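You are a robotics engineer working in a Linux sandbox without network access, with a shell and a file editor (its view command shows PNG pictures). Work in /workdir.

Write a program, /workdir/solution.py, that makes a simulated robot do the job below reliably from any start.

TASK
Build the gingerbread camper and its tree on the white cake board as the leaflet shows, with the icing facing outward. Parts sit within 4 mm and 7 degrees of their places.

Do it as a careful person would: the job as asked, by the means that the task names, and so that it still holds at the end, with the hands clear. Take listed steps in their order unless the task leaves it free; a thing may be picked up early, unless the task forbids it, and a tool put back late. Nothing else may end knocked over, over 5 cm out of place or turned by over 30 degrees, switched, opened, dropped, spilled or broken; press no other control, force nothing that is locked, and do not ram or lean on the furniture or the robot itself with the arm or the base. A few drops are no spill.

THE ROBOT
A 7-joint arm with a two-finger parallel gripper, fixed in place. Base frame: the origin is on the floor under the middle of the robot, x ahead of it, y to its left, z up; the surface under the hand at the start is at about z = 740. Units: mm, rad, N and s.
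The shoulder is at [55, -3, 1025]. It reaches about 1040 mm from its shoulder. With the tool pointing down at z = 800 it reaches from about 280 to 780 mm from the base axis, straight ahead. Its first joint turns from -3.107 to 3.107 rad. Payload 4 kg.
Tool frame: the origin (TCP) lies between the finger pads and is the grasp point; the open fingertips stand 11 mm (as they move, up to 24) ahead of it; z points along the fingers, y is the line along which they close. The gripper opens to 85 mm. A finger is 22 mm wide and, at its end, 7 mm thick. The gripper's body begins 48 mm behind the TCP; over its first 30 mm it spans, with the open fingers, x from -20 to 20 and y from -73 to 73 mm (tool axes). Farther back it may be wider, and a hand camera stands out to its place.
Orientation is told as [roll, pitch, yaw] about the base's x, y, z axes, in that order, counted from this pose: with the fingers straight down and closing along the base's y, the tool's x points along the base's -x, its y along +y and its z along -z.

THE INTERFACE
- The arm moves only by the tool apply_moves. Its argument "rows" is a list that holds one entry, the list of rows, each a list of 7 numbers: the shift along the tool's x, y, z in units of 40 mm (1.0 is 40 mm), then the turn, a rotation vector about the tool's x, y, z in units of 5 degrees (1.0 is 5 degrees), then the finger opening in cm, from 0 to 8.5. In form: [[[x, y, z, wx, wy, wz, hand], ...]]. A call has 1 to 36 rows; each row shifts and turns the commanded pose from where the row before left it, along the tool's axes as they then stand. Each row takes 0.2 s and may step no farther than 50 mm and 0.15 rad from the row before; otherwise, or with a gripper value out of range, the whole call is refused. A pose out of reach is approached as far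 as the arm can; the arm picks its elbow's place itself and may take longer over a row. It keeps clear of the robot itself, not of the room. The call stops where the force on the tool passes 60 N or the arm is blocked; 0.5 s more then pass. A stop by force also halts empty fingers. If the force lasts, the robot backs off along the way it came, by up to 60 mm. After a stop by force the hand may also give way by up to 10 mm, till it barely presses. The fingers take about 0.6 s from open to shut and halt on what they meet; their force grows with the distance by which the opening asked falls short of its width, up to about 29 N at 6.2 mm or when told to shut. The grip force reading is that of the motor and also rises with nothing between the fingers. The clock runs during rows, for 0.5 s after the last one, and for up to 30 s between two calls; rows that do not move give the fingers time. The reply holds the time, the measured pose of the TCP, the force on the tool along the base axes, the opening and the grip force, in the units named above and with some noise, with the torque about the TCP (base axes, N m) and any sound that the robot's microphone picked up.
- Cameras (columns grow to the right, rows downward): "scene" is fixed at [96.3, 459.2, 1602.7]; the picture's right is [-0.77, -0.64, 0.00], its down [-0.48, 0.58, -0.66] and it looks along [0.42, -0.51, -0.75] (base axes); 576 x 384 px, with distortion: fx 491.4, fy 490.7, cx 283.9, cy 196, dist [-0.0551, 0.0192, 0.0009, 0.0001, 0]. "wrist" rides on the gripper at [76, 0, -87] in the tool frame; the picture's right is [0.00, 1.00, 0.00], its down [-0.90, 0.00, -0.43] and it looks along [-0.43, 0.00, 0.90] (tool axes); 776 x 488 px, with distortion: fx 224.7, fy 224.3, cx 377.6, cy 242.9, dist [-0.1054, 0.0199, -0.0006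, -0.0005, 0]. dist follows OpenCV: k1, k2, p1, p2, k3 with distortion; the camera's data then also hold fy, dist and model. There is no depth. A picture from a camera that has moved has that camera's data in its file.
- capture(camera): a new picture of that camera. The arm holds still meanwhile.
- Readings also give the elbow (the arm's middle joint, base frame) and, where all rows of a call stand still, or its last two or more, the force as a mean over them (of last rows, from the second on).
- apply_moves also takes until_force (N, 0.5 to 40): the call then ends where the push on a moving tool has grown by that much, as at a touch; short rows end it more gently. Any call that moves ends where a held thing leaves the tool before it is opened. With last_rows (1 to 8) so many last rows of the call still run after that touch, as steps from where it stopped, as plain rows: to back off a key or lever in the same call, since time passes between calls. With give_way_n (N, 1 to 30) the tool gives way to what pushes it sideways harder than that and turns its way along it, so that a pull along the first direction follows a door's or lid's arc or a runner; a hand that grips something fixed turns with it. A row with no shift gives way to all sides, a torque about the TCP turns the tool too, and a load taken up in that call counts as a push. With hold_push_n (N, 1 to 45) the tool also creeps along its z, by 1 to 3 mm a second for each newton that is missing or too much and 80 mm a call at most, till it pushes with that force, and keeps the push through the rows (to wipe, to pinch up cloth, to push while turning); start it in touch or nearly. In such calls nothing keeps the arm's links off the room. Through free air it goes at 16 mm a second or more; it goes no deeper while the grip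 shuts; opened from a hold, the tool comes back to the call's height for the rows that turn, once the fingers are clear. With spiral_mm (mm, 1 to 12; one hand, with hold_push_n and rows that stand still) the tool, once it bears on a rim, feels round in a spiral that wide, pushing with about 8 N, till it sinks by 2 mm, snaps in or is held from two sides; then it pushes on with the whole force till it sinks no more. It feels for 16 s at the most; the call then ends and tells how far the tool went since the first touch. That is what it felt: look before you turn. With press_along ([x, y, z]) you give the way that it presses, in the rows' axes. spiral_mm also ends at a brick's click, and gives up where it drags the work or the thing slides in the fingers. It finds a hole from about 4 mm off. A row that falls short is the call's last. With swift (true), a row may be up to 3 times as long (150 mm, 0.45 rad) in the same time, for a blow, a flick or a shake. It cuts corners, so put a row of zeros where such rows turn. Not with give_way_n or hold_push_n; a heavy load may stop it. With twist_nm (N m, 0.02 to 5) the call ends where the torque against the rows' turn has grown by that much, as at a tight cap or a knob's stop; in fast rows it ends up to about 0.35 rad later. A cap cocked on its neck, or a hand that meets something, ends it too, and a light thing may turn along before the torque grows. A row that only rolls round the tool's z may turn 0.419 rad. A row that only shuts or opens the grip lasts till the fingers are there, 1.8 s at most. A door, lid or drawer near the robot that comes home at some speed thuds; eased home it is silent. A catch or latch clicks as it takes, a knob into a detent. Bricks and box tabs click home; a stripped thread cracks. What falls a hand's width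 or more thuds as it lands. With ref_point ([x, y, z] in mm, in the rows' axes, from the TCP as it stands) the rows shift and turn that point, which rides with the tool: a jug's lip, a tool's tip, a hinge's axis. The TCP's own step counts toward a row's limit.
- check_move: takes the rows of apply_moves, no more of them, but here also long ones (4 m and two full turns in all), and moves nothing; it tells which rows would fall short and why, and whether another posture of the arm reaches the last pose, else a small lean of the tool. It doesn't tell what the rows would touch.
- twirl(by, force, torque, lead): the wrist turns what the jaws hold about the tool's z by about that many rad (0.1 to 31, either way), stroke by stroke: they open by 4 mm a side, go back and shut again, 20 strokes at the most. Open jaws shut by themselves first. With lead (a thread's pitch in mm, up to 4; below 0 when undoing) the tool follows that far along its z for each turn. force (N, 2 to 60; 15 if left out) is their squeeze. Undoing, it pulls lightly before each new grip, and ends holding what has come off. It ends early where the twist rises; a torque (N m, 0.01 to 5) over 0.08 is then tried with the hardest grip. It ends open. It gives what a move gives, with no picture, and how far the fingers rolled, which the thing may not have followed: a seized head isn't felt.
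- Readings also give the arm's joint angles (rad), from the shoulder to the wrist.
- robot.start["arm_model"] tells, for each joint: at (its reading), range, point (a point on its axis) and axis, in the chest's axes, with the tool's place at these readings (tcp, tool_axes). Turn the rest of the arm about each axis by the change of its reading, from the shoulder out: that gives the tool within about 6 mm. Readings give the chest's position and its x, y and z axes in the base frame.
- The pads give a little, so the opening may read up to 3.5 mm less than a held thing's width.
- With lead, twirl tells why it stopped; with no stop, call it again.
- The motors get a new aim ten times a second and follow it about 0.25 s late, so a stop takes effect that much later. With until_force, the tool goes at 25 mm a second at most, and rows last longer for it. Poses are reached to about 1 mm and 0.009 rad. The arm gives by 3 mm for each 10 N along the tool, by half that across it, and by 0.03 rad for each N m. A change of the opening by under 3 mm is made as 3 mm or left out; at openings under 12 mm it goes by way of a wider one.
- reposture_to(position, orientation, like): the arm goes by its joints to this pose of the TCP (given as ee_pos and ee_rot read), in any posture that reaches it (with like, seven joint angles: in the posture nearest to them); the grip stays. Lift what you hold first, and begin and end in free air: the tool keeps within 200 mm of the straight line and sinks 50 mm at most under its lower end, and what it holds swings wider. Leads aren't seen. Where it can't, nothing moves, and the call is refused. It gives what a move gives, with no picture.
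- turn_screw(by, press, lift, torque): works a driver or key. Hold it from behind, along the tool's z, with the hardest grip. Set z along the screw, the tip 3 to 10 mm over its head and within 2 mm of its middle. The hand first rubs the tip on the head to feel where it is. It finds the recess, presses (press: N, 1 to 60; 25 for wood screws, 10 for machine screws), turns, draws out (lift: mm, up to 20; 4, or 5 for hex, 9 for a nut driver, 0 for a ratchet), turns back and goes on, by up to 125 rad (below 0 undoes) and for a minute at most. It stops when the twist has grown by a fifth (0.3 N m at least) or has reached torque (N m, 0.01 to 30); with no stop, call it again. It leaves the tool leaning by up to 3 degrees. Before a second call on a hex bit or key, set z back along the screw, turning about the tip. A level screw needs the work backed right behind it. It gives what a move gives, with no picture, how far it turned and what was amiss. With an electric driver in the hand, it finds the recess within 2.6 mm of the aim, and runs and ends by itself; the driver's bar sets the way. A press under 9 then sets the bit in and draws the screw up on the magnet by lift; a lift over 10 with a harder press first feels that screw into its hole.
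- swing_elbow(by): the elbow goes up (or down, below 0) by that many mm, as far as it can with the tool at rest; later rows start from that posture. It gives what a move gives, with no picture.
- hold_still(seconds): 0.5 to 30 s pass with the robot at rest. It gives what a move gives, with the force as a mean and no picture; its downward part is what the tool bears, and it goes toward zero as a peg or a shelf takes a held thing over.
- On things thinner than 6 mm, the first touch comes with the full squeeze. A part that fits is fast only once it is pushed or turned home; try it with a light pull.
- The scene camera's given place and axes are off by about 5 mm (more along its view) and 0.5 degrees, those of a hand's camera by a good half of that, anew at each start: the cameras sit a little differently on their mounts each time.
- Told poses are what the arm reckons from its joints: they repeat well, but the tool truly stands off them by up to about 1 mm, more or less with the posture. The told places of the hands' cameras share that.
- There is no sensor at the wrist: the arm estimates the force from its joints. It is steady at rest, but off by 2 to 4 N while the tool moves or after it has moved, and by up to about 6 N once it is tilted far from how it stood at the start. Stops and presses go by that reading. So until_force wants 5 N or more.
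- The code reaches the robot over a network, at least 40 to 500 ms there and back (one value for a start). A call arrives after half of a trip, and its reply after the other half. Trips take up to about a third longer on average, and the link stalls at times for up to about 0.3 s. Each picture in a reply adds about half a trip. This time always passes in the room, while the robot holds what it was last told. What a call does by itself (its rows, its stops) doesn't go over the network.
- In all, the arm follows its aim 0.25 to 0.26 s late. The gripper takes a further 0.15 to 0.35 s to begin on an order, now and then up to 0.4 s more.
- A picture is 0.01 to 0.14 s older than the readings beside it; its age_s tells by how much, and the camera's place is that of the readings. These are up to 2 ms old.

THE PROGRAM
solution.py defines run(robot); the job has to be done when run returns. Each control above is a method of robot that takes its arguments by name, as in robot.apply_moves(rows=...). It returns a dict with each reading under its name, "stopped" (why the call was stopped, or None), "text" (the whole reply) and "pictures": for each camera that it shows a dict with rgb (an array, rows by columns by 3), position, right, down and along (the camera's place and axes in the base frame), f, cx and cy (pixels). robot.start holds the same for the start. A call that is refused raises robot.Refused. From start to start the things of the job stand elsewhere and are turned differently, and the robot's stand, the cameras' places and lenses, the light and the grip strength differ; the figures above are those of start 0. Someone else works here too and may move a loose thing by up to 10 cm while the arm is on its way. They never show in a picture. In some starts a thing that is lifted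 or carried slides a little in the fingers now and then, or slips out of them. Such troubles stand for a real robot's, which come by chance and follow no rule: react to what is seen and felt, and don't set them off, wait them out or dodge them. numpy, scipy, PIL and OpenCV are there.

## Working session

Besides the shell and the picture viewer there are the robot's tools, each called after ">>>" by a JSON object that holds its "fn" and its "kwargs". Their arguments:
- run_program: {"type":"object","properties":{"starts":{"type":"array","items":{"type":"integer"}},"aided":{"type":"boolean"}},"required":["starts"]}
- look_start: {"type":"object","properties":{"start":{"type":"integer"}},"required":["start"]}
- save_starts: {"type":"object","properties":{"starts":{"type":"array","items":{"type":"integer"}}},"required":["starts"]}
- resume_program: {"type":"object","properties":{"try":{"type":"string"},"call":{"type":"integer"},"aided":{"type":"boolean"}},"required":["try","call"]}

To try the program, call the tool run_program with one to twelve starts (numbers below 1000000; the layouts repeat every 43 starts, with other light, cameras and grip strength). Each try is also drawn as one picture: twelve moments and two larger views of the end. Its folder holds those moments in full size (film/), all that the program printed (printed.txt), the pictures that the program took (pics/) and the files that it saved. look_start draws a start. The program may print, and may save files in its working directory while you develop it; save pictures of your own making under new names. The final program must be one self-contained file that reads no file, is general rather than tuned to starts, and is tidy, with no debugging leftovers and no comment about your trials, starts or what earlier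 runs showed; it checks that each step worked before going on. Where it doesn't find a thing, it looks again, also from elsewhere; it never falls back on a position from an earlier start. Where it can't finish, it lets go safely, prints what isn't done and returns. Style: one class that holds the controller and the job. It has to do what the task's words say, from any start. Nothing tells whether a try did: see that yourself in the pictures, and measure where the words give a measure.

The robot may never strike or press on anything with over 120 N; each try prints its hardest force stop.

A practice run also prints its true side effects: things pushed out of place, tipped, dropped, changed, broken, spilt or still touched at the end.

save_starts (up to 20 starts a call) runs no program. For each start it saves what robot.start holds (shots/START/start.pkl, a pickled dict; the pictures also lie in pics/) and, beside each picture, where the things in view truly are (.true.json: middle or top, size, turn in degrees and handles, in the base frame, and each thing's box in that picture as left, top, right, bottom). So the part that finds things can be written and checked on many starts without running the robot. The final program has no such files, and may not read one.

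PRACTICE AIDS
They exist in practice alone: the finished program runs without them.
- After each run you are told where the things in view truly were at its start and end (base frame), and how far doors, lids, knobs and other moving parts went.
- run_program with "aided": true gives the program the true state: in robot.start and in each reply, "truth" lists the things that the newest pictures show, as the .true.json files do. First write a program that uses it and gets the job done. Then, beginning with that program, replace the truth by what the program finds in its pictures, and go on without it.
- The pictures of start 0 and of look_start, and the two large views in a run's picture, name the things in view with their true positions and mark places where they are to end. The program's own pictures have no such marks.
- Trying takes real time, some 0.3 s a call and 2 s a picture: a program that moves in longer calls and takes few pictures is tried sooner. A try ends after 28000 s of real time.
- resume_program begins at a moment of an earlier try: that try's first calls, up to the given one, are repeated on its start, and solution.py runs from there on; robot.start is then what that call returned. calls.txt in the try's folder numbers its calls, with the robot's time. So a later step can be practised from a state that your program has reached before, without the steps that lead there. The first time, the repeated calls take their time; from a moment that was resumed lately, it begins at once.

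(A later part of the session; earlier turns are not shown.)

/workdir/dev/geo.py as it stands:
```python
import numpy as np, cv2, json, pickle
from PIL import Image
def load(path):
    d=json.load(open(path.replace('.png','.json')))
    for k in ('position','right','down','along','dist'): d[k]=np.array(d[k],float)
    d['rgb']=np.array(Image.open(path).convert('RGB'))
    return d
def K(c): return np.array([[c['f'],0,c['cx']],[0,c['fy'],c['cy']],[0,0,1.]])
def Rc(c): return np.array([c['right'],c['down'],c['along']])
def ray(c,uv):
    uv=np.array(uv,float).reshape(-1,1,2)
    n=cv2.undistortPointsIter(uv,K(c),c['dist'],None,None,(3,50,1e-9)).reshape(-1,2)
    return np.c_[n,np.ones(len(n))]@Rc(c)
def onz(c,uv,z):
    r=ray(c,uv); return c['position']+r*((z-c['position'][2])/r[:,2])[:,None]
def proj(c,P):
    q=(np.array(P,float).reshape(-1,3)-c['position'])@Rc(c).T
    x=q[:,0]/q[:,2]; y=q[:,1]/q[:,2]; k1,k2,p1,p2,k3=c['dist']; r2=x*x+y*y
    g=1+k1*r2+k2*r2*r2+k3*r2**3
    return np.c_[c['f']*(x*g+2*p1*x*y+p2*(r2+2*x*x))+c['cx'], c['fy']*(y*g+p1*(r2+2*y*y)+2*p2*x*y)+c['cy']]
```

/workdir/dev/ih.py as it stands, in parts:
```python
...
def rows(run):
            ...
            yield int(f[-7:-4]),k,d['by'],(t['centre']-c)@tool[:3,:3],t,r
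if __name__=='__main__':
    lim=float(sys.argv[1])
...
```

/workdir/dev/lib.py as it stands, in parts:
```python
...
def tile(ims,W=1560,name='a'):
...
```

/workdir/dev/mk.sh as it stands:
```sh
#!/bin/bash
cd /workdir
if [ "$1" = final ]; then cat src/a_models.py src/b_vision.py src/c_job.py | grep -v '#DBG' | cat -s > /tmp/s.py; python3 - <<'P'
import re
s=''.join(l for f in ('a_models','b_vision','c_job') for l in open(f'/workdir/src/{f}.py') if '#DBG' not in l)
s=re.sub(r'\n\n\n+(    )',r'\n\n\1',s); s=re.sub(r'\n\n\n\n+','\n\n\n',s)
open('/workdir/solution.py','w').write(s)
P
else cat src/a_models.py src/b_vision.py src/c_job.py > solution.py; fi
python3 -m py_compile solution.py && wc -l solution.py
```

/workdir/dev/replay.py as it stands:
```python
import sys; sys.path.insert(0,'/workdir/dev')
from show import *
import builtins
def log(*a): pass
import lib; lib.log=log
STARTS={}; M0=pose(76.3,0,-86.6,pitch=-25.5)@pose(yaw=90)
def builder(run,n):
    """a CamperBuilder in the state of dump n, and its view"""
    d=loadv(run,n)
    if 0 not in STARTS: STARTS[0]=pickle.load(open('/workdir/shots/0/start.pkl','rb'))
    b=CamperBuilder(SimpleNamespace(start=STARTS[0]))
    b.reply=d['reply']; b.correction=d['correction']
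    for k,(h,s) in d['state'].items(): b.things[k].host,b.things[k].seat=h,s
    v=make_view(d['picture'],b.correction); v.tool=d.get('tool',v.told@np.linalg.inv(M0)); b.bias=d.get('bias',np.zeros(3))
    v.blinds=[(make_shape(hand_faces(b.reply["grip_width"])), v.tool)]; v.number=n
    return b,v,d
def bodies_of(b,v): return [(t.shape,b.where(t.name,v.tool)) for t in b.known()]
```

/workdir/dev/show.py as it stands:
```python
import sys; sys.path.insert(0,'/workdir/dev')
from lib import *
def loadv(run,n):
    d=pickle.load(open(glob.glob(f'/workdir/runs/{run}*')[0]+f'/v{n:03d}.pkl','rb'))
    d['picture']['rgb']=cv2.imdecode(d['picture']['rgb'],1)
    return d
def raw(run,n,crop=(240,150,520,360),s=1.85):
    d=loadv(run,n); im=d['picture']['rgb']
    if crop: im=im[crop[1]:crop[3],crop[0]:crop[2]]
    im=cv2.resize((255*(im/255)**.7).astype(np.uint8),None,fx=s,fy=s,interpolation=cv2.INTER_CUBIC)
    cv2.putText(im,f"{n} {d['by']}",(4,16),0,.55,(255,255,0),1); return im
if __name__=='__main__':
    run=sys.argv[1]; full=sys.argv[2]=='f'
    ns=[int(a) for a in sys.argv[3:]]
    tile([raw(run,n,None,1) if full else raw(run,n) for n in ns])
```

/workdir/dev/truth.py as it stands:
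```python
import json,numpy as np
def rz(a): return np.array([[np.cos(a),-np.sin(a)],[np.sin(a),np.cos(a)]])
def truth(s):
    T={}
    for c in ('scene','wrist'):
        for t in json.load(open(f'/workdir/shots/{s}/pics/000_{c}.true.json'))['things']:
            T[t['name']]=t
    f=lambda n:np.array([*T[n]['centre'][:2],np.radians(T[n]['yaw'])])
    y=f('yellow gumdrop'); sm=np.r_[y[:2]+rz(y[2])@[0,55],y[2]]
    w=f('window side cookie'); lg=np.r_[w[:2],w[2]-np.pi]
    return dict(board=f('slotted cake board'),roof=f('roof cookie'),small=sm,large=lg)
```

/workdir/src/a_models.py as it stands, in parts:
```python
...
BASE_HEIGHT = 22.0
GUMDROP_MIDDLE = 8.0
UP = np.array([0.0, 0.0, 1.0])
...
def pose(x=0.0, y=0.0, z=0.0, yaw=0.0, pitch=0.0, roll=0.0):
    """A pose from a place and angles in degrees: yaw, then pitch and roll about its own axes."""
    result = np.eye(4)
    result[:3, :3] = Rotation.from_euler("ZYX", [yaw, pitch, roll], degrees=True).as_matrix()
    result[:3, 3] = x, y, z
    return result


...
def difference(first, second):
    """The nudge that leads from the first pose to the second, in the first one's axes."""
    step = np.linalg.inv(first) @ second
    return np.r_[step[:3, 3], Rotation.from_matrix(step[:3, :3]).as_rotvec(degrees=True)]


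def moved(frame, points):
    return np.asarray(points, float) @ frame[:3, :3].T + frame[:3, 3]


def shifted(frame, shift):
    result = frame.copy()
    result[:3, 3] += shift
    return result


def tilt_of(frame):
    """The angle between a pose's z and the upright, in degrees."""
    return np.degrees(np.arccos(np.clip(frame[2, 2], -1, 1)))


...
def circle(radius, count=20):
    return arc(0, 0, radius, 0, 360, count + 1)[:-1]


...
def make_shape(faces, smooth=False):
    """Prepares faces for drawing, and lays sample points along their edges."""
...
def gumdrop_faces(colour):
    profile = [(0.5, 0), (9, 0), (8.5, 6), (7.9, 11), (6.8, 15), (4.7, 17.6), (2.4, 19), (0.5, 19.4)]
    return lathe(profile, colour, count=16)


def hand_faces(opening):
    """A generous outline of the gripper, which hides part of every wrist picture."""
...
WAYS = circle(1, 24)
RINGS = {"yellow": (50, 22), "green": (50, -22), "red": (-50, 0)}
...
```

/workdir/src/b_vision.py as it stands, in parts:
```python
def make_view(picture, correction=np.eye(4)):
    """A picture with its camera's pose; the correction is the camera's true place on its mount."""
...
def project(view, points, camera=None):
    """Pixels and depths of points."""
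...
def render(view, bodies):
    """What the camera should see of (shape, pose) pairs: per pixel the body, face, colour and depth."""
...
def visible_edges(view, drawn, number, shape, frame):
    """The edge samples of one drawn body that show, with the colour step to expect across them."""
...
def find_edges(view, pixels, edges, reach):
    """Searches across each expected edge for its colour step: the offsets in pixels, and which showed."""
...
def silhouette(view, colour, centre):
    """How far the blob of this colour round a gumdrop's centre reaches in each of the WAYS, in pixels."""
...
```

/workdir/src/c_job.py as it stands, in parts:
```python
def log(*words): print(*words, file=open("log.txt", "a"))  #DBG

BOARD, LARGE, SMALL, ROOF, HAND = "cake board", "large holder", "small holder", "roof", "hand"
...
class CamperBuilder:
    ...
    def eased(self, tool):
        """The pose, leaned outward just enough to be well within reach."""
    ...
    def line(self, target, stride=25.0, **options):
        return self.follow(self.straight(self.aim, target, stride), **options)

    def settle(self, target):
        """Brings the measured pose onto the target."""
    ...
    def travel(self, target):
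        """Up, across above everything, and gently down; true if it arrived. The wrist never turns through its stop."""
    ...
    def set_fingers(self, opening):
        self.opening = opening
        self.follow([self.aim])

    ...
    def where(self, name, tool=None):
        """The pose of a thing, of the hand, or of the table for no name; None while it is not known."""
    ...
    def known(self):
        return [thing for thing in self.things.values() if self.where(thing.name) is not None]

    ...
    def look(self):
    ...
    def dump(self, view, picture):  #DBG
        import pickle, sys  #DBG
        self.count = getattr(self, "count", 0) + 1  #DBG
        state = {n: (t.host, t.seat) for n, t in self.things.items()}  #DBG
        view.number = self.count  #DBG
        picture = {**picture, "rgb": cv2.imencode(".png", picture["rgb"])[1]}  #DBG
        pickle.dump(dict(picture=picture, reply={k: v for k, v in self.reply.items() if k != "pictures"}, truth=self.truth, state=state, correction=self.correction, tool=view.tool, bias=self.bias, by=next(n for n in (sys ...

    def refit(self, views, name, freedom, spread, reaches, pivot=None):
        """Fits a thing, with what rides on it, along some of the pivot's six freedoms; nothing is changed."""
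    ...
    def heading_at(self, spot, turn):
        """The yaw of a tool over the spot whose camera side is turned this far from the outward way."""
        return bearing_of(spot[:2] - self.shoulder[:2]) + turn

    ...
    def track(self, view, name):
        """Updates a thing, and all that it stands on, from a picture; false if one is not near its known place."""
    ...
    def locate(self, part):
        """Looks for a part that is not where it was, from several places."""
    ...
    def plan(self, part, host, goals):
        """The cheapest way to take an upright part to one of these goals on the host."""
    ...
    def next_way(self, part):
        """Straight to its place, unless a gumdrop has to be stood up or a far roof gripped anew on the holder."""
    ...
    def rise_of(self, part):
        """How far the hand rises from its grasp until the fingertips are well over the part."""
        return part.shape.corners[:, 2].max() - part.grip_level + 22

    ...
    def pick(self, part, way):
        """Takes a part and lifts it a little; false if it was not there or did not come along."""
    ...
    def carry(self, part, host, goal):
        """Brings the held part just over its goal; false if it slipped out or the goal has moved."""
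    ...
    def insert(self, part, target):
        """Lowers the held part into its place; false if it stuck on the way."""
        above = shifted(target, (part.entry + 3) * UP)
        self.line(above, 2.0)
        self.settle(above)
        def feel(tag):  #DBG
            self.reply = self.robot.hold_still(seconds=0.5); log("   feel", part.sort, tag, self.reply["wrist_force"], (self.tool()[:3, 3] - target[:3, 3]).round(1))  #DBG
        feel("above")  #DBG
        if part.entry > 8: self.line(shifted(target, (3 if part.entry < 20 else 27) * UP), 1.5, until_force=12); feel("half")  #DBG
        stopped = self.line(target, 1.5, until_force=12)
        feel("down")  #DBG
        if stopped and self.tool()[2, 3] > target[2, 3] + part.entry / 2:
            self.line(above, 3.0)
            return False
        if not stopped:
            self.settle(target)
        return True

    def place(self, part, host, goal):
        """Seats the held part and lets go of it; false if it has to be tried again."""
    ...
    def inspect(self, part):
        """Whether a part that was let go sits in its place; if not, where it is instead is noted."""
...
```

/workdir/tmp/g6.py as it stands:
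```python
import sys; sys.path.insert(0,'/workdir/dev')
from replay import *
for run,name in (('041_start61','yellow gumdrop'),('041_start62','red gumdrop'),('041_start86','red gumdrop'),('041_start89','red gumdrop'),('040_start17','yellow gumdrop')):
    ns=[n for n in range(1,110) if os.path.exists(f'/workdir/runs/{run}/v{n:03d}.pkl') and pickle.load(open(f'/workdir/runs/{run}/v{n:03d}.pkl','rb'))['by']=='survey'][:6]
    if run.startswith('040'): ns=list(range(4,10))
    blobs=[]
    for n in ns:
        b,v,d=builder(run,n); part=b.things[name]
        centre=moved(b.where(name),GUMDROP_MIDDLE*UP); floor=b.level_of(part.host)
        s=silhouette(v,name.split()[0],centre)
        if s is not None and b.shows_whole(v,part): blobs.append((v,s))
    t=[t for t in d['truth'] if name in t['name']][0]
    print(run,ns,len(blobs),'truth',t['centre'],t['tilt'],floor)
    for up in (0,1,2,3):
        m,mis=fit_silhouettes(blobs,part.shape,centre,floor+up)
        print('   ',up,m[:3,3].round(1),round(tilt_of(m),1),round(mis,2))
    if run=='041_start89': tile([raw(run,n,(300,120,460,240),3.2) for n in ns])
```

```bash
cd /workdir && cat > tmp/g9.py <<'P'
import sys; sys.path.insert(0,'/workdir/dev')
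from replay import *
import lib
np.set_printoptions(suppress=True,linewidth=200,precision=2)
out=[]
for d0 in sorted(sum([glob.glob(f'/workdir/runs/{r}') for r in sys.argv[1:]],[])):
    run=os.path.basename(d0)
    D=[pickle.load(open(f,'rb')) for f in sorted(glob.glob(d0+'/v[0-9]*.pkl'))]
    for c in RINGS:
        name=c+' gumdrop'
        idx=[i for i,d in enumerate(D[:-1]) if d['state'][name][0]=='small holder' and D[i+1]['state'][name][0]=='hand']
        for i in idx[:1]:
            item=[]
            for k in (i-2,i-1,i):
                b,v,d=builder(run,k+1); t=[t for t in d['truth'] if name in t['name']]
                if not t: break
                b.track(v,SMALL)
                v.likeness=None
                item.append((d['picture'],b.correction,v.tool,b.reply['grip_width'],{n:(x.host,x.seat) for n,x in b.things.items()},t[0]['centre']))
            if len(item)==3: out.append((run,c,item))
pickle.dump(out,open('tmp/gum.pkl','wb')); print(len(out))
P
python3 tmp/g9.py '035_*' '041_*' '034_*'
cat > tmp/g10.py <<'P'
import sys; sys.path.insert(0,'/workdir/dev')
from replay import *
np.set_printoptions(suppress=True,linewidth=200,precision=2)
G=pickle.load(open('tmp/gum.pkl','rb'))
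b,_,_=builder('041_start89',70)
def setup(item):
    pic,corr,tool,gw,state,truth=item
    for n,(h,s) in state.items(): b.things[n].host,b.things[n].seat=h,s
    v=make_view(pic,corr); v.tool=tool; v.blinds=[(make_shape(hand_faces(gw)),tool)]
    return v,np.array(truth)
if __name__=='__main__':
    E=[]; ims=[]
    for run,c,items in G:
        if not run.startswith('041'): continue
        name=c+' gumdrop'; row=[list(RINGS).index(c)]
        for it in items:
            v,t=setup(it); f=b.refit([v],name,[0,1],[3,3],[6,4,3,2]); p=(b.where(SMALL)@f.seat)[:3,3]
            row+=list(((t-p)@v.tool[:3,:3])[:2])+[(p@v.tool[:3,:3]-v.camera[:3,3]@v.tool[:3,:3])[0],v.camera[2,3]-p[2]]
        E.append(row)
        if len(ims)<6:
            px=project(v,moved(b.where(SMALL)@f.seat,b.things[name].shape.corners))[0]; c0=px.mean(0).astype(int)-32
            im=cv2.resize(it[0]['rgb'][c0[1]:c0[1]+64,c0[0]:c0[0]+64],None,fx=7,fy=7,interpolation=cv2.INTER_CUBIC)
            h=cv2.convexHull(((px-c0+.5)*7-.5).astype(np.int32)); cv2.polylines(im,[h],True,(0,255,255),1); ims.append(im)
    E=np.array(E); print(E.mean(0)); print(E.std(0))
    for k in range(3): print(E[E[:,0]==k].mean(0))
    tile(ims)
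P
python3 tmp/g10.py
```

```text
71
[  1.     0.67   0.01 -76.11 239.53   0.93  -0.05 -76.4  150.71   1.26  -0.1  -76.04 116.09]
[0.82 0.79 0.61 2.21 4.06 0.84 0.56 2.41 3.97 0.88 0.6  2.37 4.03]
[  0.     0.72  -0.03 -76.71 239.72   0.89  -0.14 -76.63 150.8    1.4   -0.19 -76.15 116.16]
[  1.     0.74  -0.01 -76.1  239.24   1.07  -0.12 -76.29 150.55   1.22  -0.13 -75.84 116.16]
[  2.     0.56   0.07 -75.51 239.62   0.84   0.09 -76.27 150.76   1.15   0.02 -76.12 115.94]
```

View /workdir/tmp/a.png

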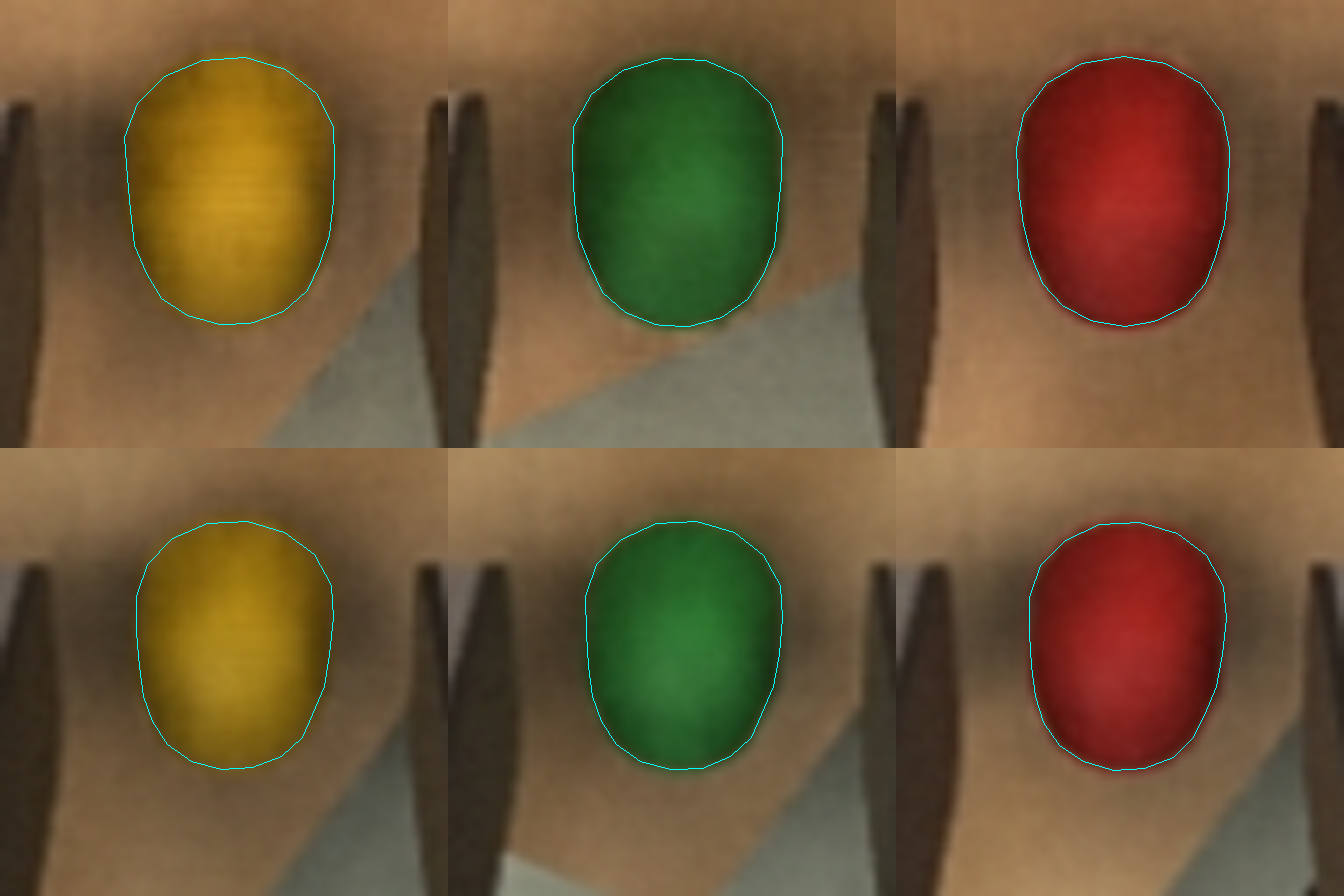

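```bash
cd /workdir && cat > tmp/g11.py <<'P'
import sys; sys.path.insert(0,'/workdir/dev')
from replay import *
np.set_printoptions(suppress=True,linewidth=200,precision=2)
def surveys(run):
    D=[pickle.load(open(f,'rb'))['by'] for f in sorted(glob.glob(f'/workdir/runs/{run}/v[0-9]*.pkl'))]
    ns=[i+1 for i,x in enumerate(D) if x=='survey']; return [ns[k:k+6] for k in range(0,len(ns),6)]
base=[(0.5, 0), (9, 0), (8.5, 6), (7.9, 11), (6.8, 15), (4.7, 17.6), (2.4, 19), (0.5, 19.4)]
for run,name,groups in (('041_start56','yellow gumdrop',surveys('041_start56')[:2]),('041_start57','red gumdrop',surveys('041_start57')),('040_start17','yellow gumdrop',[list(range(18,24))])):
    for ns in groups:
        views=[]
        for n in ns: b,v,d=builder(run,n); views.append(v)
        f=b.refit(views,SMALL,[0,1,2,5],[3,3,3,2],[5,3,2]); print(run,'holder',f.values,f.share)
        seat=b.things[SMALL].seat; 
        f=b.refit(views,name,[0,1,2],[3,3,3],[5,3,2,2]); print('   gum',f.values,f.doubt,f.share,(b.where(SMALL)@f.seat)[:3,3],[t['centre'] for t in d['truth'] if name in t['name']])
        part=b.things[name]; part.seat=f.seat
        # residual by height
        R=[]
        for v in views:
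            bodies=bodies_of(b,v); k=[t.name for t in b.known()].index(name); dr=render(v,bodies); e=visible_edges(v,dr,k,*bodies[k])
            px,dep=project(v,moved(bodies[k][1],e.points)); o,fo=find_edges(v,px,e,2); R+=[(z,oo*dd/224.7) for z,oo,dd,ff in zip(e.points[:,2],o,dep,fo) if ff]
        R=np.array(R); print('   ',[(lo,round(float(np.median(R[(R[:,0]>=lo)&(R[:,0]<hi),1])),2)) for lo,hi in ((0,.1),(.1,6),(6,11),(11,15),(15,17),(17,20))])
P
python3 tmp/g11.py
```

```text
041_start56 holder [ 0.23 -0.17 -0.24 -0.07] 0.7989972652689152
   gum [-0.74 -0.21  0.95] [0.14 0.13 0.2 ] 0.9787234042553191 [ 141.13 -621.31  762.95] [[141.0, -622.0, 772.0]]Traceback (most recent call last):
  File "/workdir/tmp/g11.py", line 20, in <module>
    px,dep=project(v,moved(bodies[k][1],e.points)); o,fo=find_edges(v,px,e,2); R+=[(z,oo*dd/224.7) for z,oo,dd,ff in zip(e.points[:,2],o,dep,fo) if ff]
                                                         ~~~~~~~~~~^^^^^^^^^^
  File "/workdir/src/b_vision.py", line 137, in find_edges
    profile = sample(view.image, pixels[:, None] + offsets[None, :, None] * edges.across[:, None])
  File "/workdir/src/b_vision.py", line 34, in sample
    return cv2.remap(image, pixels[..., 0], pixels[..., 1], cv2.INTER_LINEAR,
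           ~~~~~~~~~^^^^^^^^^^^^^^^^^^^^^^^^^^^^^^^^^^^^^^^^^^^^^^^^^^^^^^^^^
                     borderMode=cv2.BORDER_CONSTANT, borderValue=(border,) * 4)
                     ^^^^^^^^^^^^^^^^^^^^^^^^^^^^^^^^^^^^^^^^^^^^^^^^^^^^^^^^^^
cv2.error: OpenCV(4.12.0) /io/opencv/modules/imgproc/src/imgwarp.cpp:1703: error: (-215:Assertion failed) !_map1.empty() in function 'remap'
```

```bash
cd /workdir && sed -i 's/^            px,dep=project/            if not len(e.points): continue\n            px,dep=project/' tmp/g11.py && python3 tmp/g11.py
```

```text
041_start56 holder [ 0.23 -0.17 -0.24 -0.07] 0.7989972652689152
   gum [-0.74 -0.21  0.95] [0.14 0.13 0.2 ] 0.9787234042553191 [ 141.13 -621.31  762.95] [[141.0, -622.0, 772.0]]
    [(0, -0.34), (0.1, -0.36), (6, -0.21), (11, -0.07), (15, -0.12), (17, -0.33)]
041_start56 holder [ 0.14 -0.1  -0.04 -0.06] 0.7843587389041935
   gum [0.15 0.14 1.43] [0.13 0.12 0.19] 0.9693877551020408 [ 140.93 -621.24  763.43] [[141.0, -622.0, 772.0]]
    [(0, -0.27), (0.1, -0.31), (6, -0.12), (11, 0.01), (15, -0.23), (17, -0.27)]
041_start57 holder [-0.24 -0.14 -0.27  0.02] 0.6778536585365854
   gum [-0.5   0.03  1.21] [0.08 0.07 0.1 ] 0.9814241486068112 [  36.08 -594.86  763.21] [[35.0, -595.0, 772.0]]
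    [(0, -0.02), (0.1, -0.2), (6, 0.06), (11, -0.02), (15, 0.07), (17, -0.07)]
040_start17 holder [-0.02 -0.18 -0.15  0.07] 0.6712698412698412
   gum [-0.02 -0.01  1.17] [0.08 0.08 0.11] 0.9933110367892977 [ 149.95 -506.04  763.17] [[151.0, -505.0, 772.0]]
    [(0, -0.19), (0.1, -0.33), (6, -0.04), (11, 0.04), (15, -0.02), (17, -0.17)]
```

```bash
cd /workdir && python3 - <<'P'
s=open('src/a_models.py').read()
s=s.replace("profile = [(0.5, 0), (9, 0), (8.5, 6), (7.9, 11), (6.8, 15), (4.7, 17.6), (2.4, 19), (0.5, 19.4)]","profile = [(0.5, 0), (7.4, 0), (8.8, 1.2), (8.35, 7.2), (7.9, 12.2), (6.8, 16.2), (4.7, 18.7), (2.3, 20.1), (0.5, 20.4)]")
s=s.replace("GUMDROP_MIDDLE = 8.0","GUMDROP_MIDDLE = 9.0")
open('src/a_models.py','w').write(s)
P
dev/mk.sh; python3 tmp/g10.py; python3 tmp/g11.py; sed -i 's/for up in (0,1,2,3)/for up in (0,2,3,4)/' tmp/g6.py; python3 tmp/g6.py
```

```text
1355 solution.py
[  1.     0.18   0.02 -75.61 239.53   0.18  -0.06 -75.64 150.71   0.29  -0.11 -75.07 116.09]
[0.82 0.78 0.62 2.18 4.06 0.84 0.57 2.4  3.97 0.89 0.59 2.36 4.03]
[  0.     0.21  -0.01 -76.21 239.72   0.14  -0.16 -75.87 150.8    0.42  -0.21 -75.17 116.16]
[  1.     0.25  -0.02 -75.61 239.24   0.32  -0.12 -75.54 150.55   0.26  -0.13 -74.87 116.16]
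[  2.     0.07   0.08 -75.01 239.62   0.09   0.09 -75.52 150.76   0.18   0.01 -75.15 115.94]
041_start56 holder [ 0.24 -0.2  -0.33 -0.07] 0.8224626638220055
   gum [-0.78 -0.24 -0.32] [0.13 0.12 0.2 ] 0.9893048128342246 [ 141.08 -621.34  761.68] [[141.0, -622.0, 772.0]]
    [(0, nan), (0.1, -0.18), (6, -0.08), (11, -0.01), (15, -0.03), (17, -0.15)]
041_start56 holder [ 0.06 -0.08 -0.1  -0.07] 0.8218778766492789
   gum [0.16 0.1  0.05] [0.13 0.12 0.18] 0.9639175257731959 [ 140.95 -621.28  762.05] [[141.0, -622.0, 772.0]]
    [(0, nan), (0.1, -0.14), (6, 0.0), (11, 0.03), (15, -0.1), (17, -0.2)]
041_start57 holder [-0.04 -0.18 -0.27  0.05] 0.7131737692158008
   gum [-0.5   0.02 -0.08] [0.08 0.08 0.1 ] 0.9906832298136646 [  36.08 -594.87  761.92] [[35.0, -595.0, 772.0]]
    [(0, nan), (0.1, 0.1), (6, 0.06), (11, 0.15), (15, 0.08), (17, 0.06)]
040_start17 holder [-0.01 -0.02 -0.27  0.03] 0.7584718670076727
   gum [ 0.01 -0.03 -0.13] [0.08 0.07 0.11] 1.0 [ 149.98 -506.06  761.87] [[151.0, -505.0, 772.0]]
    [(0, nan), (0.1, -0.06), (6, 0.02), (11, 0.04), (15, 0.06), (17, 0.0)]
041_start61 [73, 74, 75, 76, 77, 78] 6 truth [344.0, -491.0, 861.0] 0 851.0
    0 [ 343.  -490.9  861.4] 6.0 0.64
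    2 [ 343.  -491.   861.3] 6.0 0.64
    3 [ 343.  -491.1  860.7] 4.3 0.56
    4 [ 343.  -491.1  860.2] 3.7 0.5
041_start62 [77, 78, 79, 80, 81, 82] 6 truth [245.0, -466.0, 861.0] 0 851.0
    0 [ 245.  -465.4  861.7] 5.3 0.58
    2 [ 245.  -465.4  861.7] 5.3 0.58
    3 [ 245.  -465.5  861.3] 4.5 0.53
    4 [ 245.  -465.5  860.7] 3.6 0.41
041_start86 [77, 78, 79, 80, 81, 82] 6 truth [401.0, -84.0, 861.0] 0 851.0
    0 [400.7 -84.2 861.3] 4.7 0.65
    2 [400.7 -84.3 861.3] 5.3 0.65
    3 [400.8 -84.3 860.7] 3.3 0.59
    4 [400.8 -84.3 860.2] 3.1 0.52
041_start89 [77, 78, 79, 80, 81, 82] 6 truth [272.0, -325.0, 862.0] 12 851.0
    0 [ 273.  -325.9  861.5] 6.6 0.45
    2 [ 273.  -325.9  861.4] 6.6 0.45
    3 [ 272.9 -325.8  861.2] 5.1 0.41
    4 [ 272.9 -325.8  860.6] 4.5 0.44
040_start17 [4, 5, 6, 7, 8, 9] 6 truth [458.0, -384.0, 862.0] 69 851.0
    0 [ 456.9 -384.   861.9] 69.3 0.62
    2 [ 456.9 -384.   861.9] 69.4 0.61
    3 [ 456.9 -384.   861.8] 69.1 0.61
    4 [ 456.8 -383.9  861.8] 68.3 0.61
numpy/_core/fromnumeric.py:3860: RuntimeWarning: Mean of empty slice.
  return _methods._mean(a, axis=axis, dtype=dtype,
numpy/_core/_methods.py:144: RuntimeWarning: invalid value encountered in scalar divide
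  ret = ret.dtype.type(ret / rcount)
```

```bash
cd /workdir && cat > tmp/g12.py <<'P'
import sys; sys.path.insert(0,'/workdir/dev')
from replay import *
np.set_printoptions(suppress=True,linewidth=200,precision=2)
for run,name,n0 in (('041_start61','yellow gumdrop',73),('041_start62','red gumdrop',77),('041_start86','red gumdrop',77),('041_start89','red gumdrop',77)):
    views=[]
    for n in range(n0,n0+6): b,v,d=builder(run,n); views.append(v)
    part=b.things[name]; part.seat=part.goals[0]
    f=b.refit(views,ROOF,[0,1,2,5],[2,2,2,2],[4,3,2]); b.things[ROOF].seat=f.seat; print(run,'roof',f.values,round(f.share,2))
    f=b.refit(views,name,[0,1,3,4],[1,1,10,10],[4,3,2,2]); print('   6 views',f.values,f.doubt,round(f.share,2),round(tilt_of(f.seat),1))
    for pair in ((0,2),(1,3),(2,4),(3,5),(0,2,4)):
        f=b.refit([views[k] for k in pair],name,[0,1,3,4],[1,1,10,10],[4,3,2,2]); print('   ',pair,f.values,round(f.share,2),round(tilt_of(f.seat),1))
    b,v,d=builder(run,n0-3); part=b.things[name]; b.track(v,ROOF)
    f=b.refit([v],name,[0,1,3,4],[1,1,10,10],[4,3,2,2]); print('   inspect view',d['by'],f.values,f.doubt,round(f.share,2),round(tilt_of(f.seat),1))
P
python3 tmp/g12.py
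```

```text
041_start61 roof [-0.33  0.19  0.25  0.07] 0.74
   6 views [ 0.7   0.65  0.58 -5.13] [0.28 0.31 1.73 1.46] 0.84 5.2
    (0, 2) [-0.08  1.07  3.16 -0.9 ] 0.91 3.3
    (1, 3) [ 0.59  0.55 -0.07 -4.86] 0.84 4.9
    (2, 4) [ 0.7  -0.66 -8.18 -4.95] 0.81 9.6
    (3, 5) [-0.53  0.11 -3.13  4.48] 0.91 5.5
    (0, 2, 4) [-0.17  1.21  3.25 -0.55] 0.88 3.3
   inspect view inspect [ 0.41 -0.13 -3.81  1.5 ] [0.58 0.81 3.85 2.97] 0.8 4.1
041_start62 roof [ 0.23  0.11  0.56 -0.01] 0.67
   6 views [ 0.37 -0.22 -0.22  1.58] [0.31 0.34 1.68 1.61] 0.9 1.6
    (0, 2) [ 0.47 -0.23 -0.2   1.23] 0.86 1.3
    (1, 3) [ 0.74 -0.35 -0.04  1.38] 0.79 1.4
    (2, 4) [ 0.27 -0.17  0.28  1.61] 0.96 1.6
    (3, 5) [-0.13 -0.58 -2.19  1.42] 0.9 2.6
    (0, 2, 4) [ 0.12 -0.19  0.05  2.64] 0.91 2.6
   inspect view inspect [ 0.31 -0.17 -2.98  3.22] [0.83 0.65 3.21 3.71] 0.77 4.4
041_start86 roof [-0.09  0.6   0.28  0.07] 0.67
   6 views [-0.05 -0.54  0.31  1.26] [0.27 0.24 1.24 1.42] 0.82 1.3
    (0, 2) [ 0.36 -0.78 -0.83 -0.11] 0.88 0.8
    (1, 3) [ 0.67 -0.81 -0.54 -1.56] 0.89 1.7
    (2, 4) [-0.02 -1.03 -0.83 -1.94] 0.85 2.1
    (3, 5) [-0.71 -0.38  0.39  1.55] 0.97 1.6
    (0, 2, 4) [ 0.36 -0.71 -0.03 -1.61] 0.86 1.6
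   inspect view inspect [-0.   -0.1  -1.67  2.77] [0.58 0.51 3.06 3.29] 0.78 3.2
041_start89 roof [ 0.02 -0.24 -0.22  0.06] 0.67
   6 views [ 0.09 -0.38 -3.87 -2.45] [0.3  0.29 1.76 1.76] 0.62 4.6
    (0, 2) [-0.1   0.69  4.54 -3.45] 0.66 5.7
    (1, 3) [-0.13  0.43 -1.46 -3.24] 0.64 3.6
    (2, 4) [ 0.17 -0.43 -7.69 -3.02] 0.69 8.3
    (3, 5) [-0.16  0.06 -0.24  1.08] 0.68 1.1
    (0, 2, 4) [ 0.12 -0.43 -6.49 -2.57] 0.58 7.0
   inspect view inspect [ 0.01 -0.17  1.69 -3.39] [0.47 0.49 3.51 4.11] 0.73 3.8
```

```bash
cd /workdir && python3 - <<'P'
s=open('src/c_job.py').read()
a=s.index("        def feel(tag):  #DBG"); b=s.index("        stopped = self.line(target, 1.5, until_force=12)")
s=s[:a]+s[b:]
s=s.replace('        feel("down")  #DBG\n','')
open('src/c_job.py','w').write(s)
P
cat > tmp/x3.py <<'P'
part = b.things["red gumdrop"]
def tr():
    t = [t for t in b.truth if "red gum" in t["name"]]
    return t[0] if t else None
def trial(off, method):
    for _ in range(3):
        way = b.plan(part, ROOF, part.goals)
        if b.pick(part, way): break
        b.locate(part)
    b.carry(part, ROOF, way.goal)
    target = b.where(ROOF) @ way.goal @ np.linalg.inv(part.seat) @ pose(*off)
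    above = shifted(target, 7 * UP)
    b.line(above, 2.0); b.settle(above)
    method(target)
    res = difference(b.where(ROOF) @ way.goal @ np.linalg.inv(part.seat), b.tool())[:3].round(1); f = b.reply["wrist_force"], b.reply["finger_force"], b.reply["grip_width"]
    b.set_fingers(b.reply["grip_width"] + 14)
    part.host, part.seat = ROOF, way.goal
    b.line(b.eased(shifted(target, b.rise_of(part) * UP)), 8.0)
    v = b.look(); t = tr()
    fit = b.refit([v], part.name, [0, 1], [3, 3], [6, 4, 3, 2])
    log("TRIAL", method.__name__, off, "res", res, f, "tilt", t["tilt"], t["centre"], "v", b.count, "fit", (fit.values @ (np.linalg.inv(v.tool) @ b.where(part.name))[:2, :2].T).round(1), round(fit.share, 2))
    if SURVEY(t):
        centre = moved(b.where(part.name), GUMDROP_MIDDLE * UP)
        for turn in (135, 45, -45, -135):
            b.travel(b.eased(pose(*centre, b.heading_at(centre, turn)) @ pose(90, 0, 100) @ pose(pitch=25, roll=180) @ pose(-76, 0, 87))); b.look()
        log("   after", tr()["tilt"])
    if tr()["tilt"] > 30:
        b.locate(part); way = b.next_way(part); b.pick(part, way); b.place(part, way.host, way.goal); b.inspect(part)
    elif tr()["tilt"] > 3:
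        way = b.plan(part, SMALL, [part.home @ pose(z=1.5, yaw=k) for k in range(0, 360, 30)])
        b.pick(part, way); b.place(part, SMALL, way.goal); part.seat = shifted(part.seat, -1.5 * UP)
def plain(target):
    b.line(target, 1.5, until_force=12); b.settle(target)
SURVEY = lambda t: True
for r in (1.0, 1.5, 2.0):
    for off in ((r, 0), (-r, 0), (0, r), (0, -r)):
        trial(off, plain)
return
P
python3 dev/mkres.py 041_start89 68 tmp/x3.py
```

```text
1350 solution.py
step green gumdrop call 311 (if no scene pictures were taken) 99 99
```

>>> {"fn": "resume_program", "kwargs": {"try": "041_start89", "call": 311, "aided": true}}

```text
start 89: the program ran to its end; ended at 1343 s after 635 calls; force stops 0; side effects: none; picture: runs/042_start89/film.png
truly, at the start (base frame, mm): slotted cake board middle [350.0, -362.0, 751.0], turned -25.0 degrees; door side cookie middle [519.0, -175.0, 801.0], turned -134.0 degrees; window side cookie middle [573.0, -227.0, 801.0], turned 46.0 degrees; end wall cookie middle [660.0, -245.0, 793.0], turned -134.0 degrees; chocolate wheel cookie middle [66.0, -507.0, 771.0], turned -129.0 degrees; end wall cookie middle [593.0, -314.0, 793.0], turned -134.0 degrees; chocolate wheel cookie middle [9.0, -578.0, 771.0], turned -129.0 degrees; roof cookie middle [227.0, -627.0, 751.0], turned -166.0 degrees; red gumdrop middle [-32.0, -557.0, 772.0], turned -129.0 degrees; green gumdrop middle [37.0, -472.0, 772.0], turned -129.0 degrees; yellow gumdrop middle [3.0, -514.0, 772.0], turned -129.0 degrees; forked tree cookie middle [109.0, -541.0, 792.0], turned -129.0 degrees; pointed tree cookie middle [52.0, -613.0, 796.0], turned -129.0 degrees; large cookie holder middle [573.0, -227.0, 751.0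], turned -134.0 degrees; leaflet middle [602.0, -522.0, 873.0], turned -139.0 degrees; camping bowl middle [675.0, -25.0, 764.0], turned -135.0 degrees
truly, at the end (base frame, mm): slotted cake board middle [350.0, -362.0, 751.0], turned -25.0 degrees; door side cookie middle [300.0, -379.0, 801.0], turned -26.0 degrees; window side cookie middle [333.0, -313.0, 801.0], turned 155.0 degrees; end wall cookie middle [261.0, -320.0, 793.0], turned -116.0 degrees; chocolate wheel cookie middle [274.0, -384.0, 771.0], turned 154.0 degrees; roof cookie middle [316.0, -346.0, 856.0], turned -27.0 degrees; red gumdrop middle [-31.0, -557.0, 772.0], turned -159.0 degrees; green gumdrop middle [351.0, -388.0, 861.0], turned -86.0 degrees; yellow gumdrop middle [370.0, -349.0, 861.0], turned -86.0 degrees; forked tree cookie middle [109.0, -541.0, 792.0], turned -129.0 degrees; pointed tree cookie middle [52.0, -613.0, 796.0], turned -129.0 degrees; small cookie holder middle [45.0, -549.0, 751.0], turned -129.0 degrees
```

```bash
cd /workdir && grep -E "TRIAL|after|NOTE|stopped" runs/042_start89/log.txt | cut -c1-200
```

```text
TRIAL plain (1.0, 0) res [ 0.6  0.2 -0.2] ([-2.7, 1.0, 0.6], 2.8, 16.3) tilt 0 [273.0, -324.0, 861.0] v 6 fit [ 0.7 -1.1] 0.84
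   after 0
TRIAL plain (-1.0, 0) res [-1.   0.3  0.2] ([-1.4, 0.3, 2.8], 2.6, 16.3) tilt 0 [272.0, -324.0, 861.0] v 15 fit [-1.  -0.2] 0.88
   after 0
TRIAL plain (0, 1.0) res [-0.5  1.4  0.2] ([-1.1, 2.8, 1.2], 2.8, 16.3) tilt 0 [271.0, -324.0, 861.0] v 24 fit [-0.9  1. ] 0.81
   after 0
TRIAL plain (0, -1.0) res [ 0.2 -0.9  0. ] ([-2.7, 1.1, 2.4], 2.7, 16.3) tilt 0 [273.0, -323.0, 861.0] v 33 fit [ 0.7 -1.3] 0.82
   after 0
TRIAL plain (1.5, 0) res [ 1.7 -0.2  0. ] ([-1.4, 0.2, 5.0], 3.5, 16.3) tilt 15 [273.0, -323.0, 863.0] v 42 fit [-1.9 -0. ] 0.62
   after 15
   NOTE survey [ -32.5 -563.9  770.4] tilt 1 toward 4 misfit 0.42
TRIAL plain (-1.5, 0) res [-1.3  0.5  0.2] ([-1.1, 1.9, 4.7], 3.5, 16.3) tilt 16 [272.0, -323.0, 863.0] v 66 fit [-1.3  0.4] 0.94
   after 16
TRIAL plain (0, 1.5) res [0.2 1.6 0. ] ([-1.3, 1.5, 1.9], 2.0, 16.3) tilt 0 [272.0, -323.0, 861.0] v 81 fit [0.5 1. ] 0.93
   after 0
TRIAL plain (0, -1.5) res [-0.3 -1.4 -0.1] ([-1.1, 0.9, 0.9], 2.7, 16.3) tilt 0 [273.0, -321.0, 861.0] v 90 fit [ 0. -1.] 0.87
   after 0
TRIAL plain (2.0, 0) res [ 2.7 -0.2  0.2] ([-0.1, -0.8, 5.1], 3.7, 16.3) tilt 16 [273.0, -323.0, 863.0] v 99 fit [-0.2 -0.1] 0.76
   after 16
TRIAL plain (-2.0, 0) res [-1.9 -0.2 -0.2] ([-0.8, -0.2, 3.8], 3.3, 16.3) tilt 16 [273.0, -323.0, 863.0] v 114 fit [-0.6 -0.1] 0.97
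   after 16
   NOTE survey [ -30.6 -555.6  770.3] tilt 1 toward 10 misfit 0.41
TRIAL plain (0, 2.0) res [-0.2  2.1  1.1] ([-3.9, 1.4, 0.3], 4.0, 16.7) tilt 0 [271.0, -324.0, 861.0] v 138 fit [0.2 1.9] 0.81
   after 0
TRIAL plain (0, -2.0) res [-0.  -2.1  0.2] ([-0.9, 0.9, 8.2], 4.4, 17.3) tilt 14 [271.0, -324.0, 862.0] v 147 fit [-0.7  1.2] 0.53
   after 14
```

```bash
cd /workdir && cat > tmp/g13.py <<'P'
import sys; sys.path.insert(0,'/workdir/dev')
from replay import *
ims=[]
for n0 in (6,42,66,114):
    row=[]
    for n in range(n0,n0+5):
        b,v,d=builder('042_start89',n); b.track(v,ROOF); part=b.things['red gumdrop']; part.seat=part.goals[0]
        F=b.where('red gumdrop'); px=project(v,moved(F,part.shape.corners))[0]; c0=project(v,moved(F,[0,0,7]))[0].astype(int)-30
        im=cv2.resize(d['picture']['rgb'][c0[1]:c0[1]+60,c0[0]:c0[0]+60],None,fx=5,fy=5,interpolation=cv2.INTER_CUBIC)
        h=cv2.convexHull(((px-c0+.5)*5-.5).astype(np.int32)); cv2.polylines(im,[h],True,(0,255,255),1)
        for r,z in ((14,0),(10.5,3.5)):
            q=project(v,moved(F,np.c_[circle(r,24),np.full(24,z)]))[0]; cv2.polylines(im,[((q-c0+.5)*5-.5).astype(np.int32)],True,(0,0,255),1)
        row.append(im)
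    ims.append(np.hstack(row))
cv2.imwrite('tmp/a.png',np.vstack(ims)[...,::-1])
P
python3 tmp/g13.py
```

```text
(no output)
```

View /workdir/tmp/a.png

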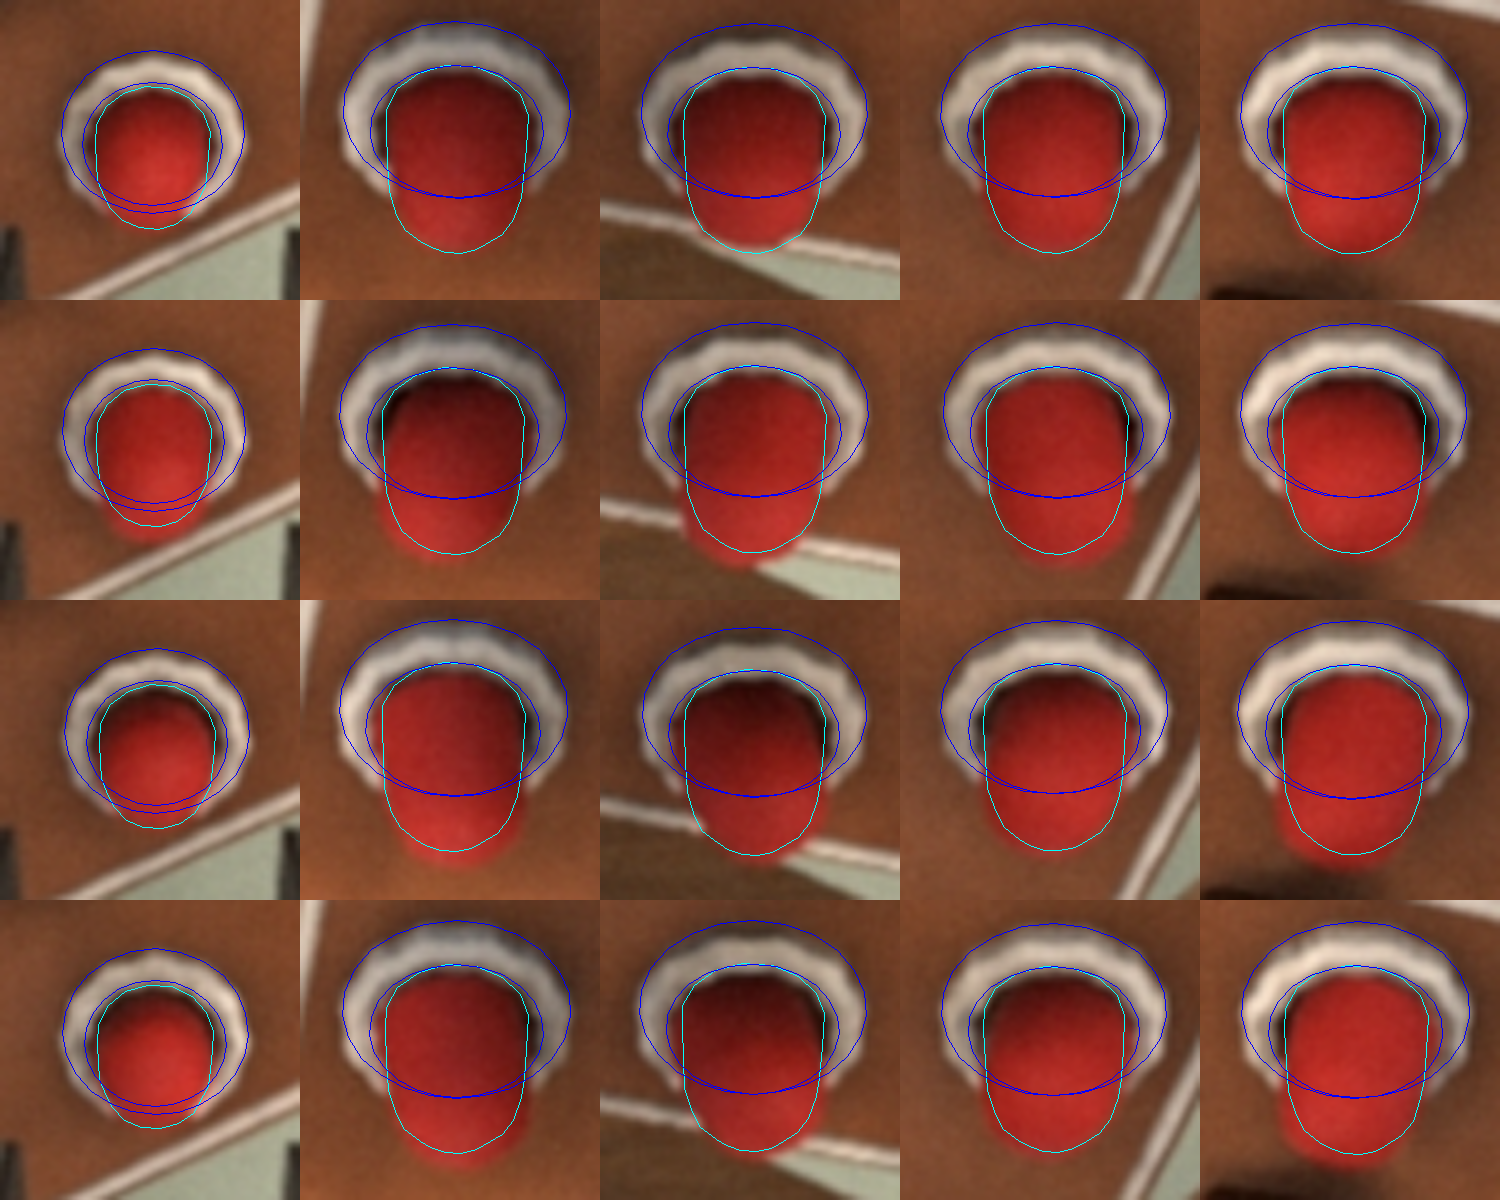

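```bash
cd /workdir && cat > tmp/g14.py <<'P'
import sys; sys.path.insert(0,'/workdir/dev')
from replay import *
np.set_printoptions(suppress=True,linewidth=200,precision=2)
cases=[('042_start89','red gumdrop',list(range(n+1,n+5))) for n in (6,15,24,33,42,66,81,90,99,114,138,147)]
cases+=[(r,nm,[n0,n0+2,n0+3,n0+5]) for r,nm,n0 in (('041_start61','yellow gumdrop',73),('041_start62','red gumdrop',77),('041_start86','red gumdrop',77),('041_start89','red gumdrop',77))]
def dome(b,part,views):
    F=b.where(part.name); rows=[]; gaps=[]
    for v in views:
        blob=silhouette(v,part.kind.split()[0],moved(F,GUMDROP_MIDDLE*UP))
        if blob is None: continue
        pts=moved(F,part.shape.corners); s=project(v,pts)[0]@WAYS.T; k=s.argmax(0); hi=part.shape.corners[k,2]>10
        J=np.stack([((project(v,pts[k]+e)[0]-project(v,pts[k])[0])*WAYS).sum(1) for e in np.eye(3)]+[np.ones(len(k))],1)
        rows.append(J[hi]); gaps.append((blob-s.max(0))[hi])
    A=np.vstack(rows+[[0,0,0,W]]); y=np.r_[np.concatenate(gaps),0]
    x=least_squares(lambda x:A@x-y,np.zeros(4),loss='soft_l1',f_scale=.5).x
    return x,len(rows),np.abs(A@x-y).mean()
for run,name,ns in cases:
    views=[]
    for n in ns: b,v,d=builder(run,n); views.append(v)
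    part=b.things[name]; part.seat=part.goals[0]; t=[t for t in d['truth'] if name in t['name']][0]
    f=b.refit(views,ROOF,[0,1,2,5],[2,2,2,2],[4,3,2]); b.things[ROOF].seat=f.seat
    W=3; a=dome(b,part,views); W=0.1; c=dome(b,part,views)
    f2=b.refit(views,name,[0,1,2],[3,3,3],[6,4,3,2])
    print(run,'tilt',t['tilt'],'roof',f.values,round(f.share,2),'dome',a[0],a[1],round(a[2],2),'free',c[0],'edges',f2.values,round(f2.share,2))
P
python3 tmp/g14.py
```

```text
042_start89 tilt 0 roof [ 0.44  0.12 -0.37 -0.27] 0.71 dome [ 0.65 -0.01 -0.26  0.07] 4 0.54 free [ 0.65 -0.04 -0.51  0.32] edges [ 0.38  0.26 -0.16] 0.85
042_start89 tilt 0 roof [-0.34 -0.14 -0.27 -0.13] 0.67 dome [-0.4   0.26 -0.06  0.07] 4 0.6 free [-0.4   0.24 -0.35  0.36] edges [-0.64  0.05  0.15] 0.8
042_start89 tilt 0 roof [-1.22  0.02 -0.41 -0.24] 0.66 dome [-0.59 -0.54 -0.06  0.08] 4 0.61 free [-0.59 -0.55 -0.36  0.39] edges [-0.35 -0.8  -0.07] 0.83
042_start89 tilt 0 roof [ 0.69  0.26 -0.36 -0.54] 0.69 dome [ 0.74  0.09 -0.2   0.07] 4 0.65 free [ 0.74  0.07 -0.5   0.37] edges [ 0.24  0.41 -0.13] 0.87
042_start89 tilt 15 roof [ 0.74 -0.08 -0.27  0.12] 0.7 dome [-0.72  0.82  1.31  0.27] 4 0.52 free [-0.76  0.79  0.8   0.79] edges [-0.31  0.16  1.1 ] 0.74
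042_start89 tilt 16 roof [-2.05 -0.43 -0.3  -1.04] 0.66 dome [ 0.45 -1.04  1.29  0.27] 4 0.48 free [ 0.45 -1.05  0.75  0.84] edges [-0.13 -0.1   1.14] 0.73
042_start89 tilt 0 roof [-0.41 -0.56 -0.49  0.04] 0.69 dome [-0.35 -0.67 -0.05  0.09] 4 0.56 free [-0.37 -0.68 -0.34  0.39] edges [-0.26 -0.66 -0.04] 0.91
042_start89 tilt 0 roof [ 0.12  0.44 -0.12 -0.14] 0.69 dome [ 0.54  0.31 -0.34  0.07] 4 0.6 free [ 0.55  0.29 -0.62  0.34] edges [ 0.13  0.36 -0.28] 0.82
042_start89 tilt 16 roof [ 1.71 -0.49 -0.22  0.46] 0.69 dome [-0.64  0.85  1.13  0.28] 4 0.56 free [-0.67  0.79  0.54  0.89] edges [-0.36  0.23  1.2 ] 0.77
042_start89 tilt 16 roof [-1.04  0.4  -0.2  -0.25] 0.66 dome [ 0.54 -1.08  1.42  0.17] 4 0.62 free [ 0.53 -1.08  0.84  0.79] edges [ 0.26 -0.19  1.28] 0.7
042_start89 tilt 0 roof [-1.25 -0.77 -0.27  0.66] 0.7 dome [-0.43 -0.53 -0.19  0.09] 4 0.42 free [-0.44 -0.53 -0.43  0.33] edges [-0.29 -0.7  -0.11] 0.89
042_start89 tilt 14 roof [-0.15 -0.51 -0.44 -0.15] 0.64 dome [-1.02 -0.64  1.26  0.15] 4 0.71 free [-1.02 -0.7   0.7   0.76] edges [-0.48 -0.39  1.34] 0.7
041_start61 tilt 0 roof [-0.29  0.16  0.21  0.05] 0.73 dome [-0.28 -1.1  -0.41  0.23] 4 0.59 free [-0.27 -1.11 -0.99  0.79] edges [-0.14  0.7  -0.47] 0.91
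041_start62 tilt 0 roof [ 0.06  0.06  0.42 -0.  ] 0.65 dome [ 0.31 -0.9  -0.    0.03] 4 0.37 free [ 0.32 -0.9  -0.07  0.09] edges [ 0.74 -0.06  0.14] 0.9
041_start86 tilt 0 roof [-0.01  0.56  0.12  0.06] 0.65 dome [ 0.23 -0.77 -0.31  0.1 ] 4 0.51 free [ 0.23 -0.77 -0.58  0.39] edges [ 0.02 -0.52  0.18] 0.88
041_start89 tilt 12 roof [ 0.06 -0.21 -0.14  0.14] 0.69 dome [-0.59  0.34  1.11  0.06] 4 0.38 free [-0.61  0.33  0.94  0.24] edges [-0.3   0.02  1.23] 0.79
```

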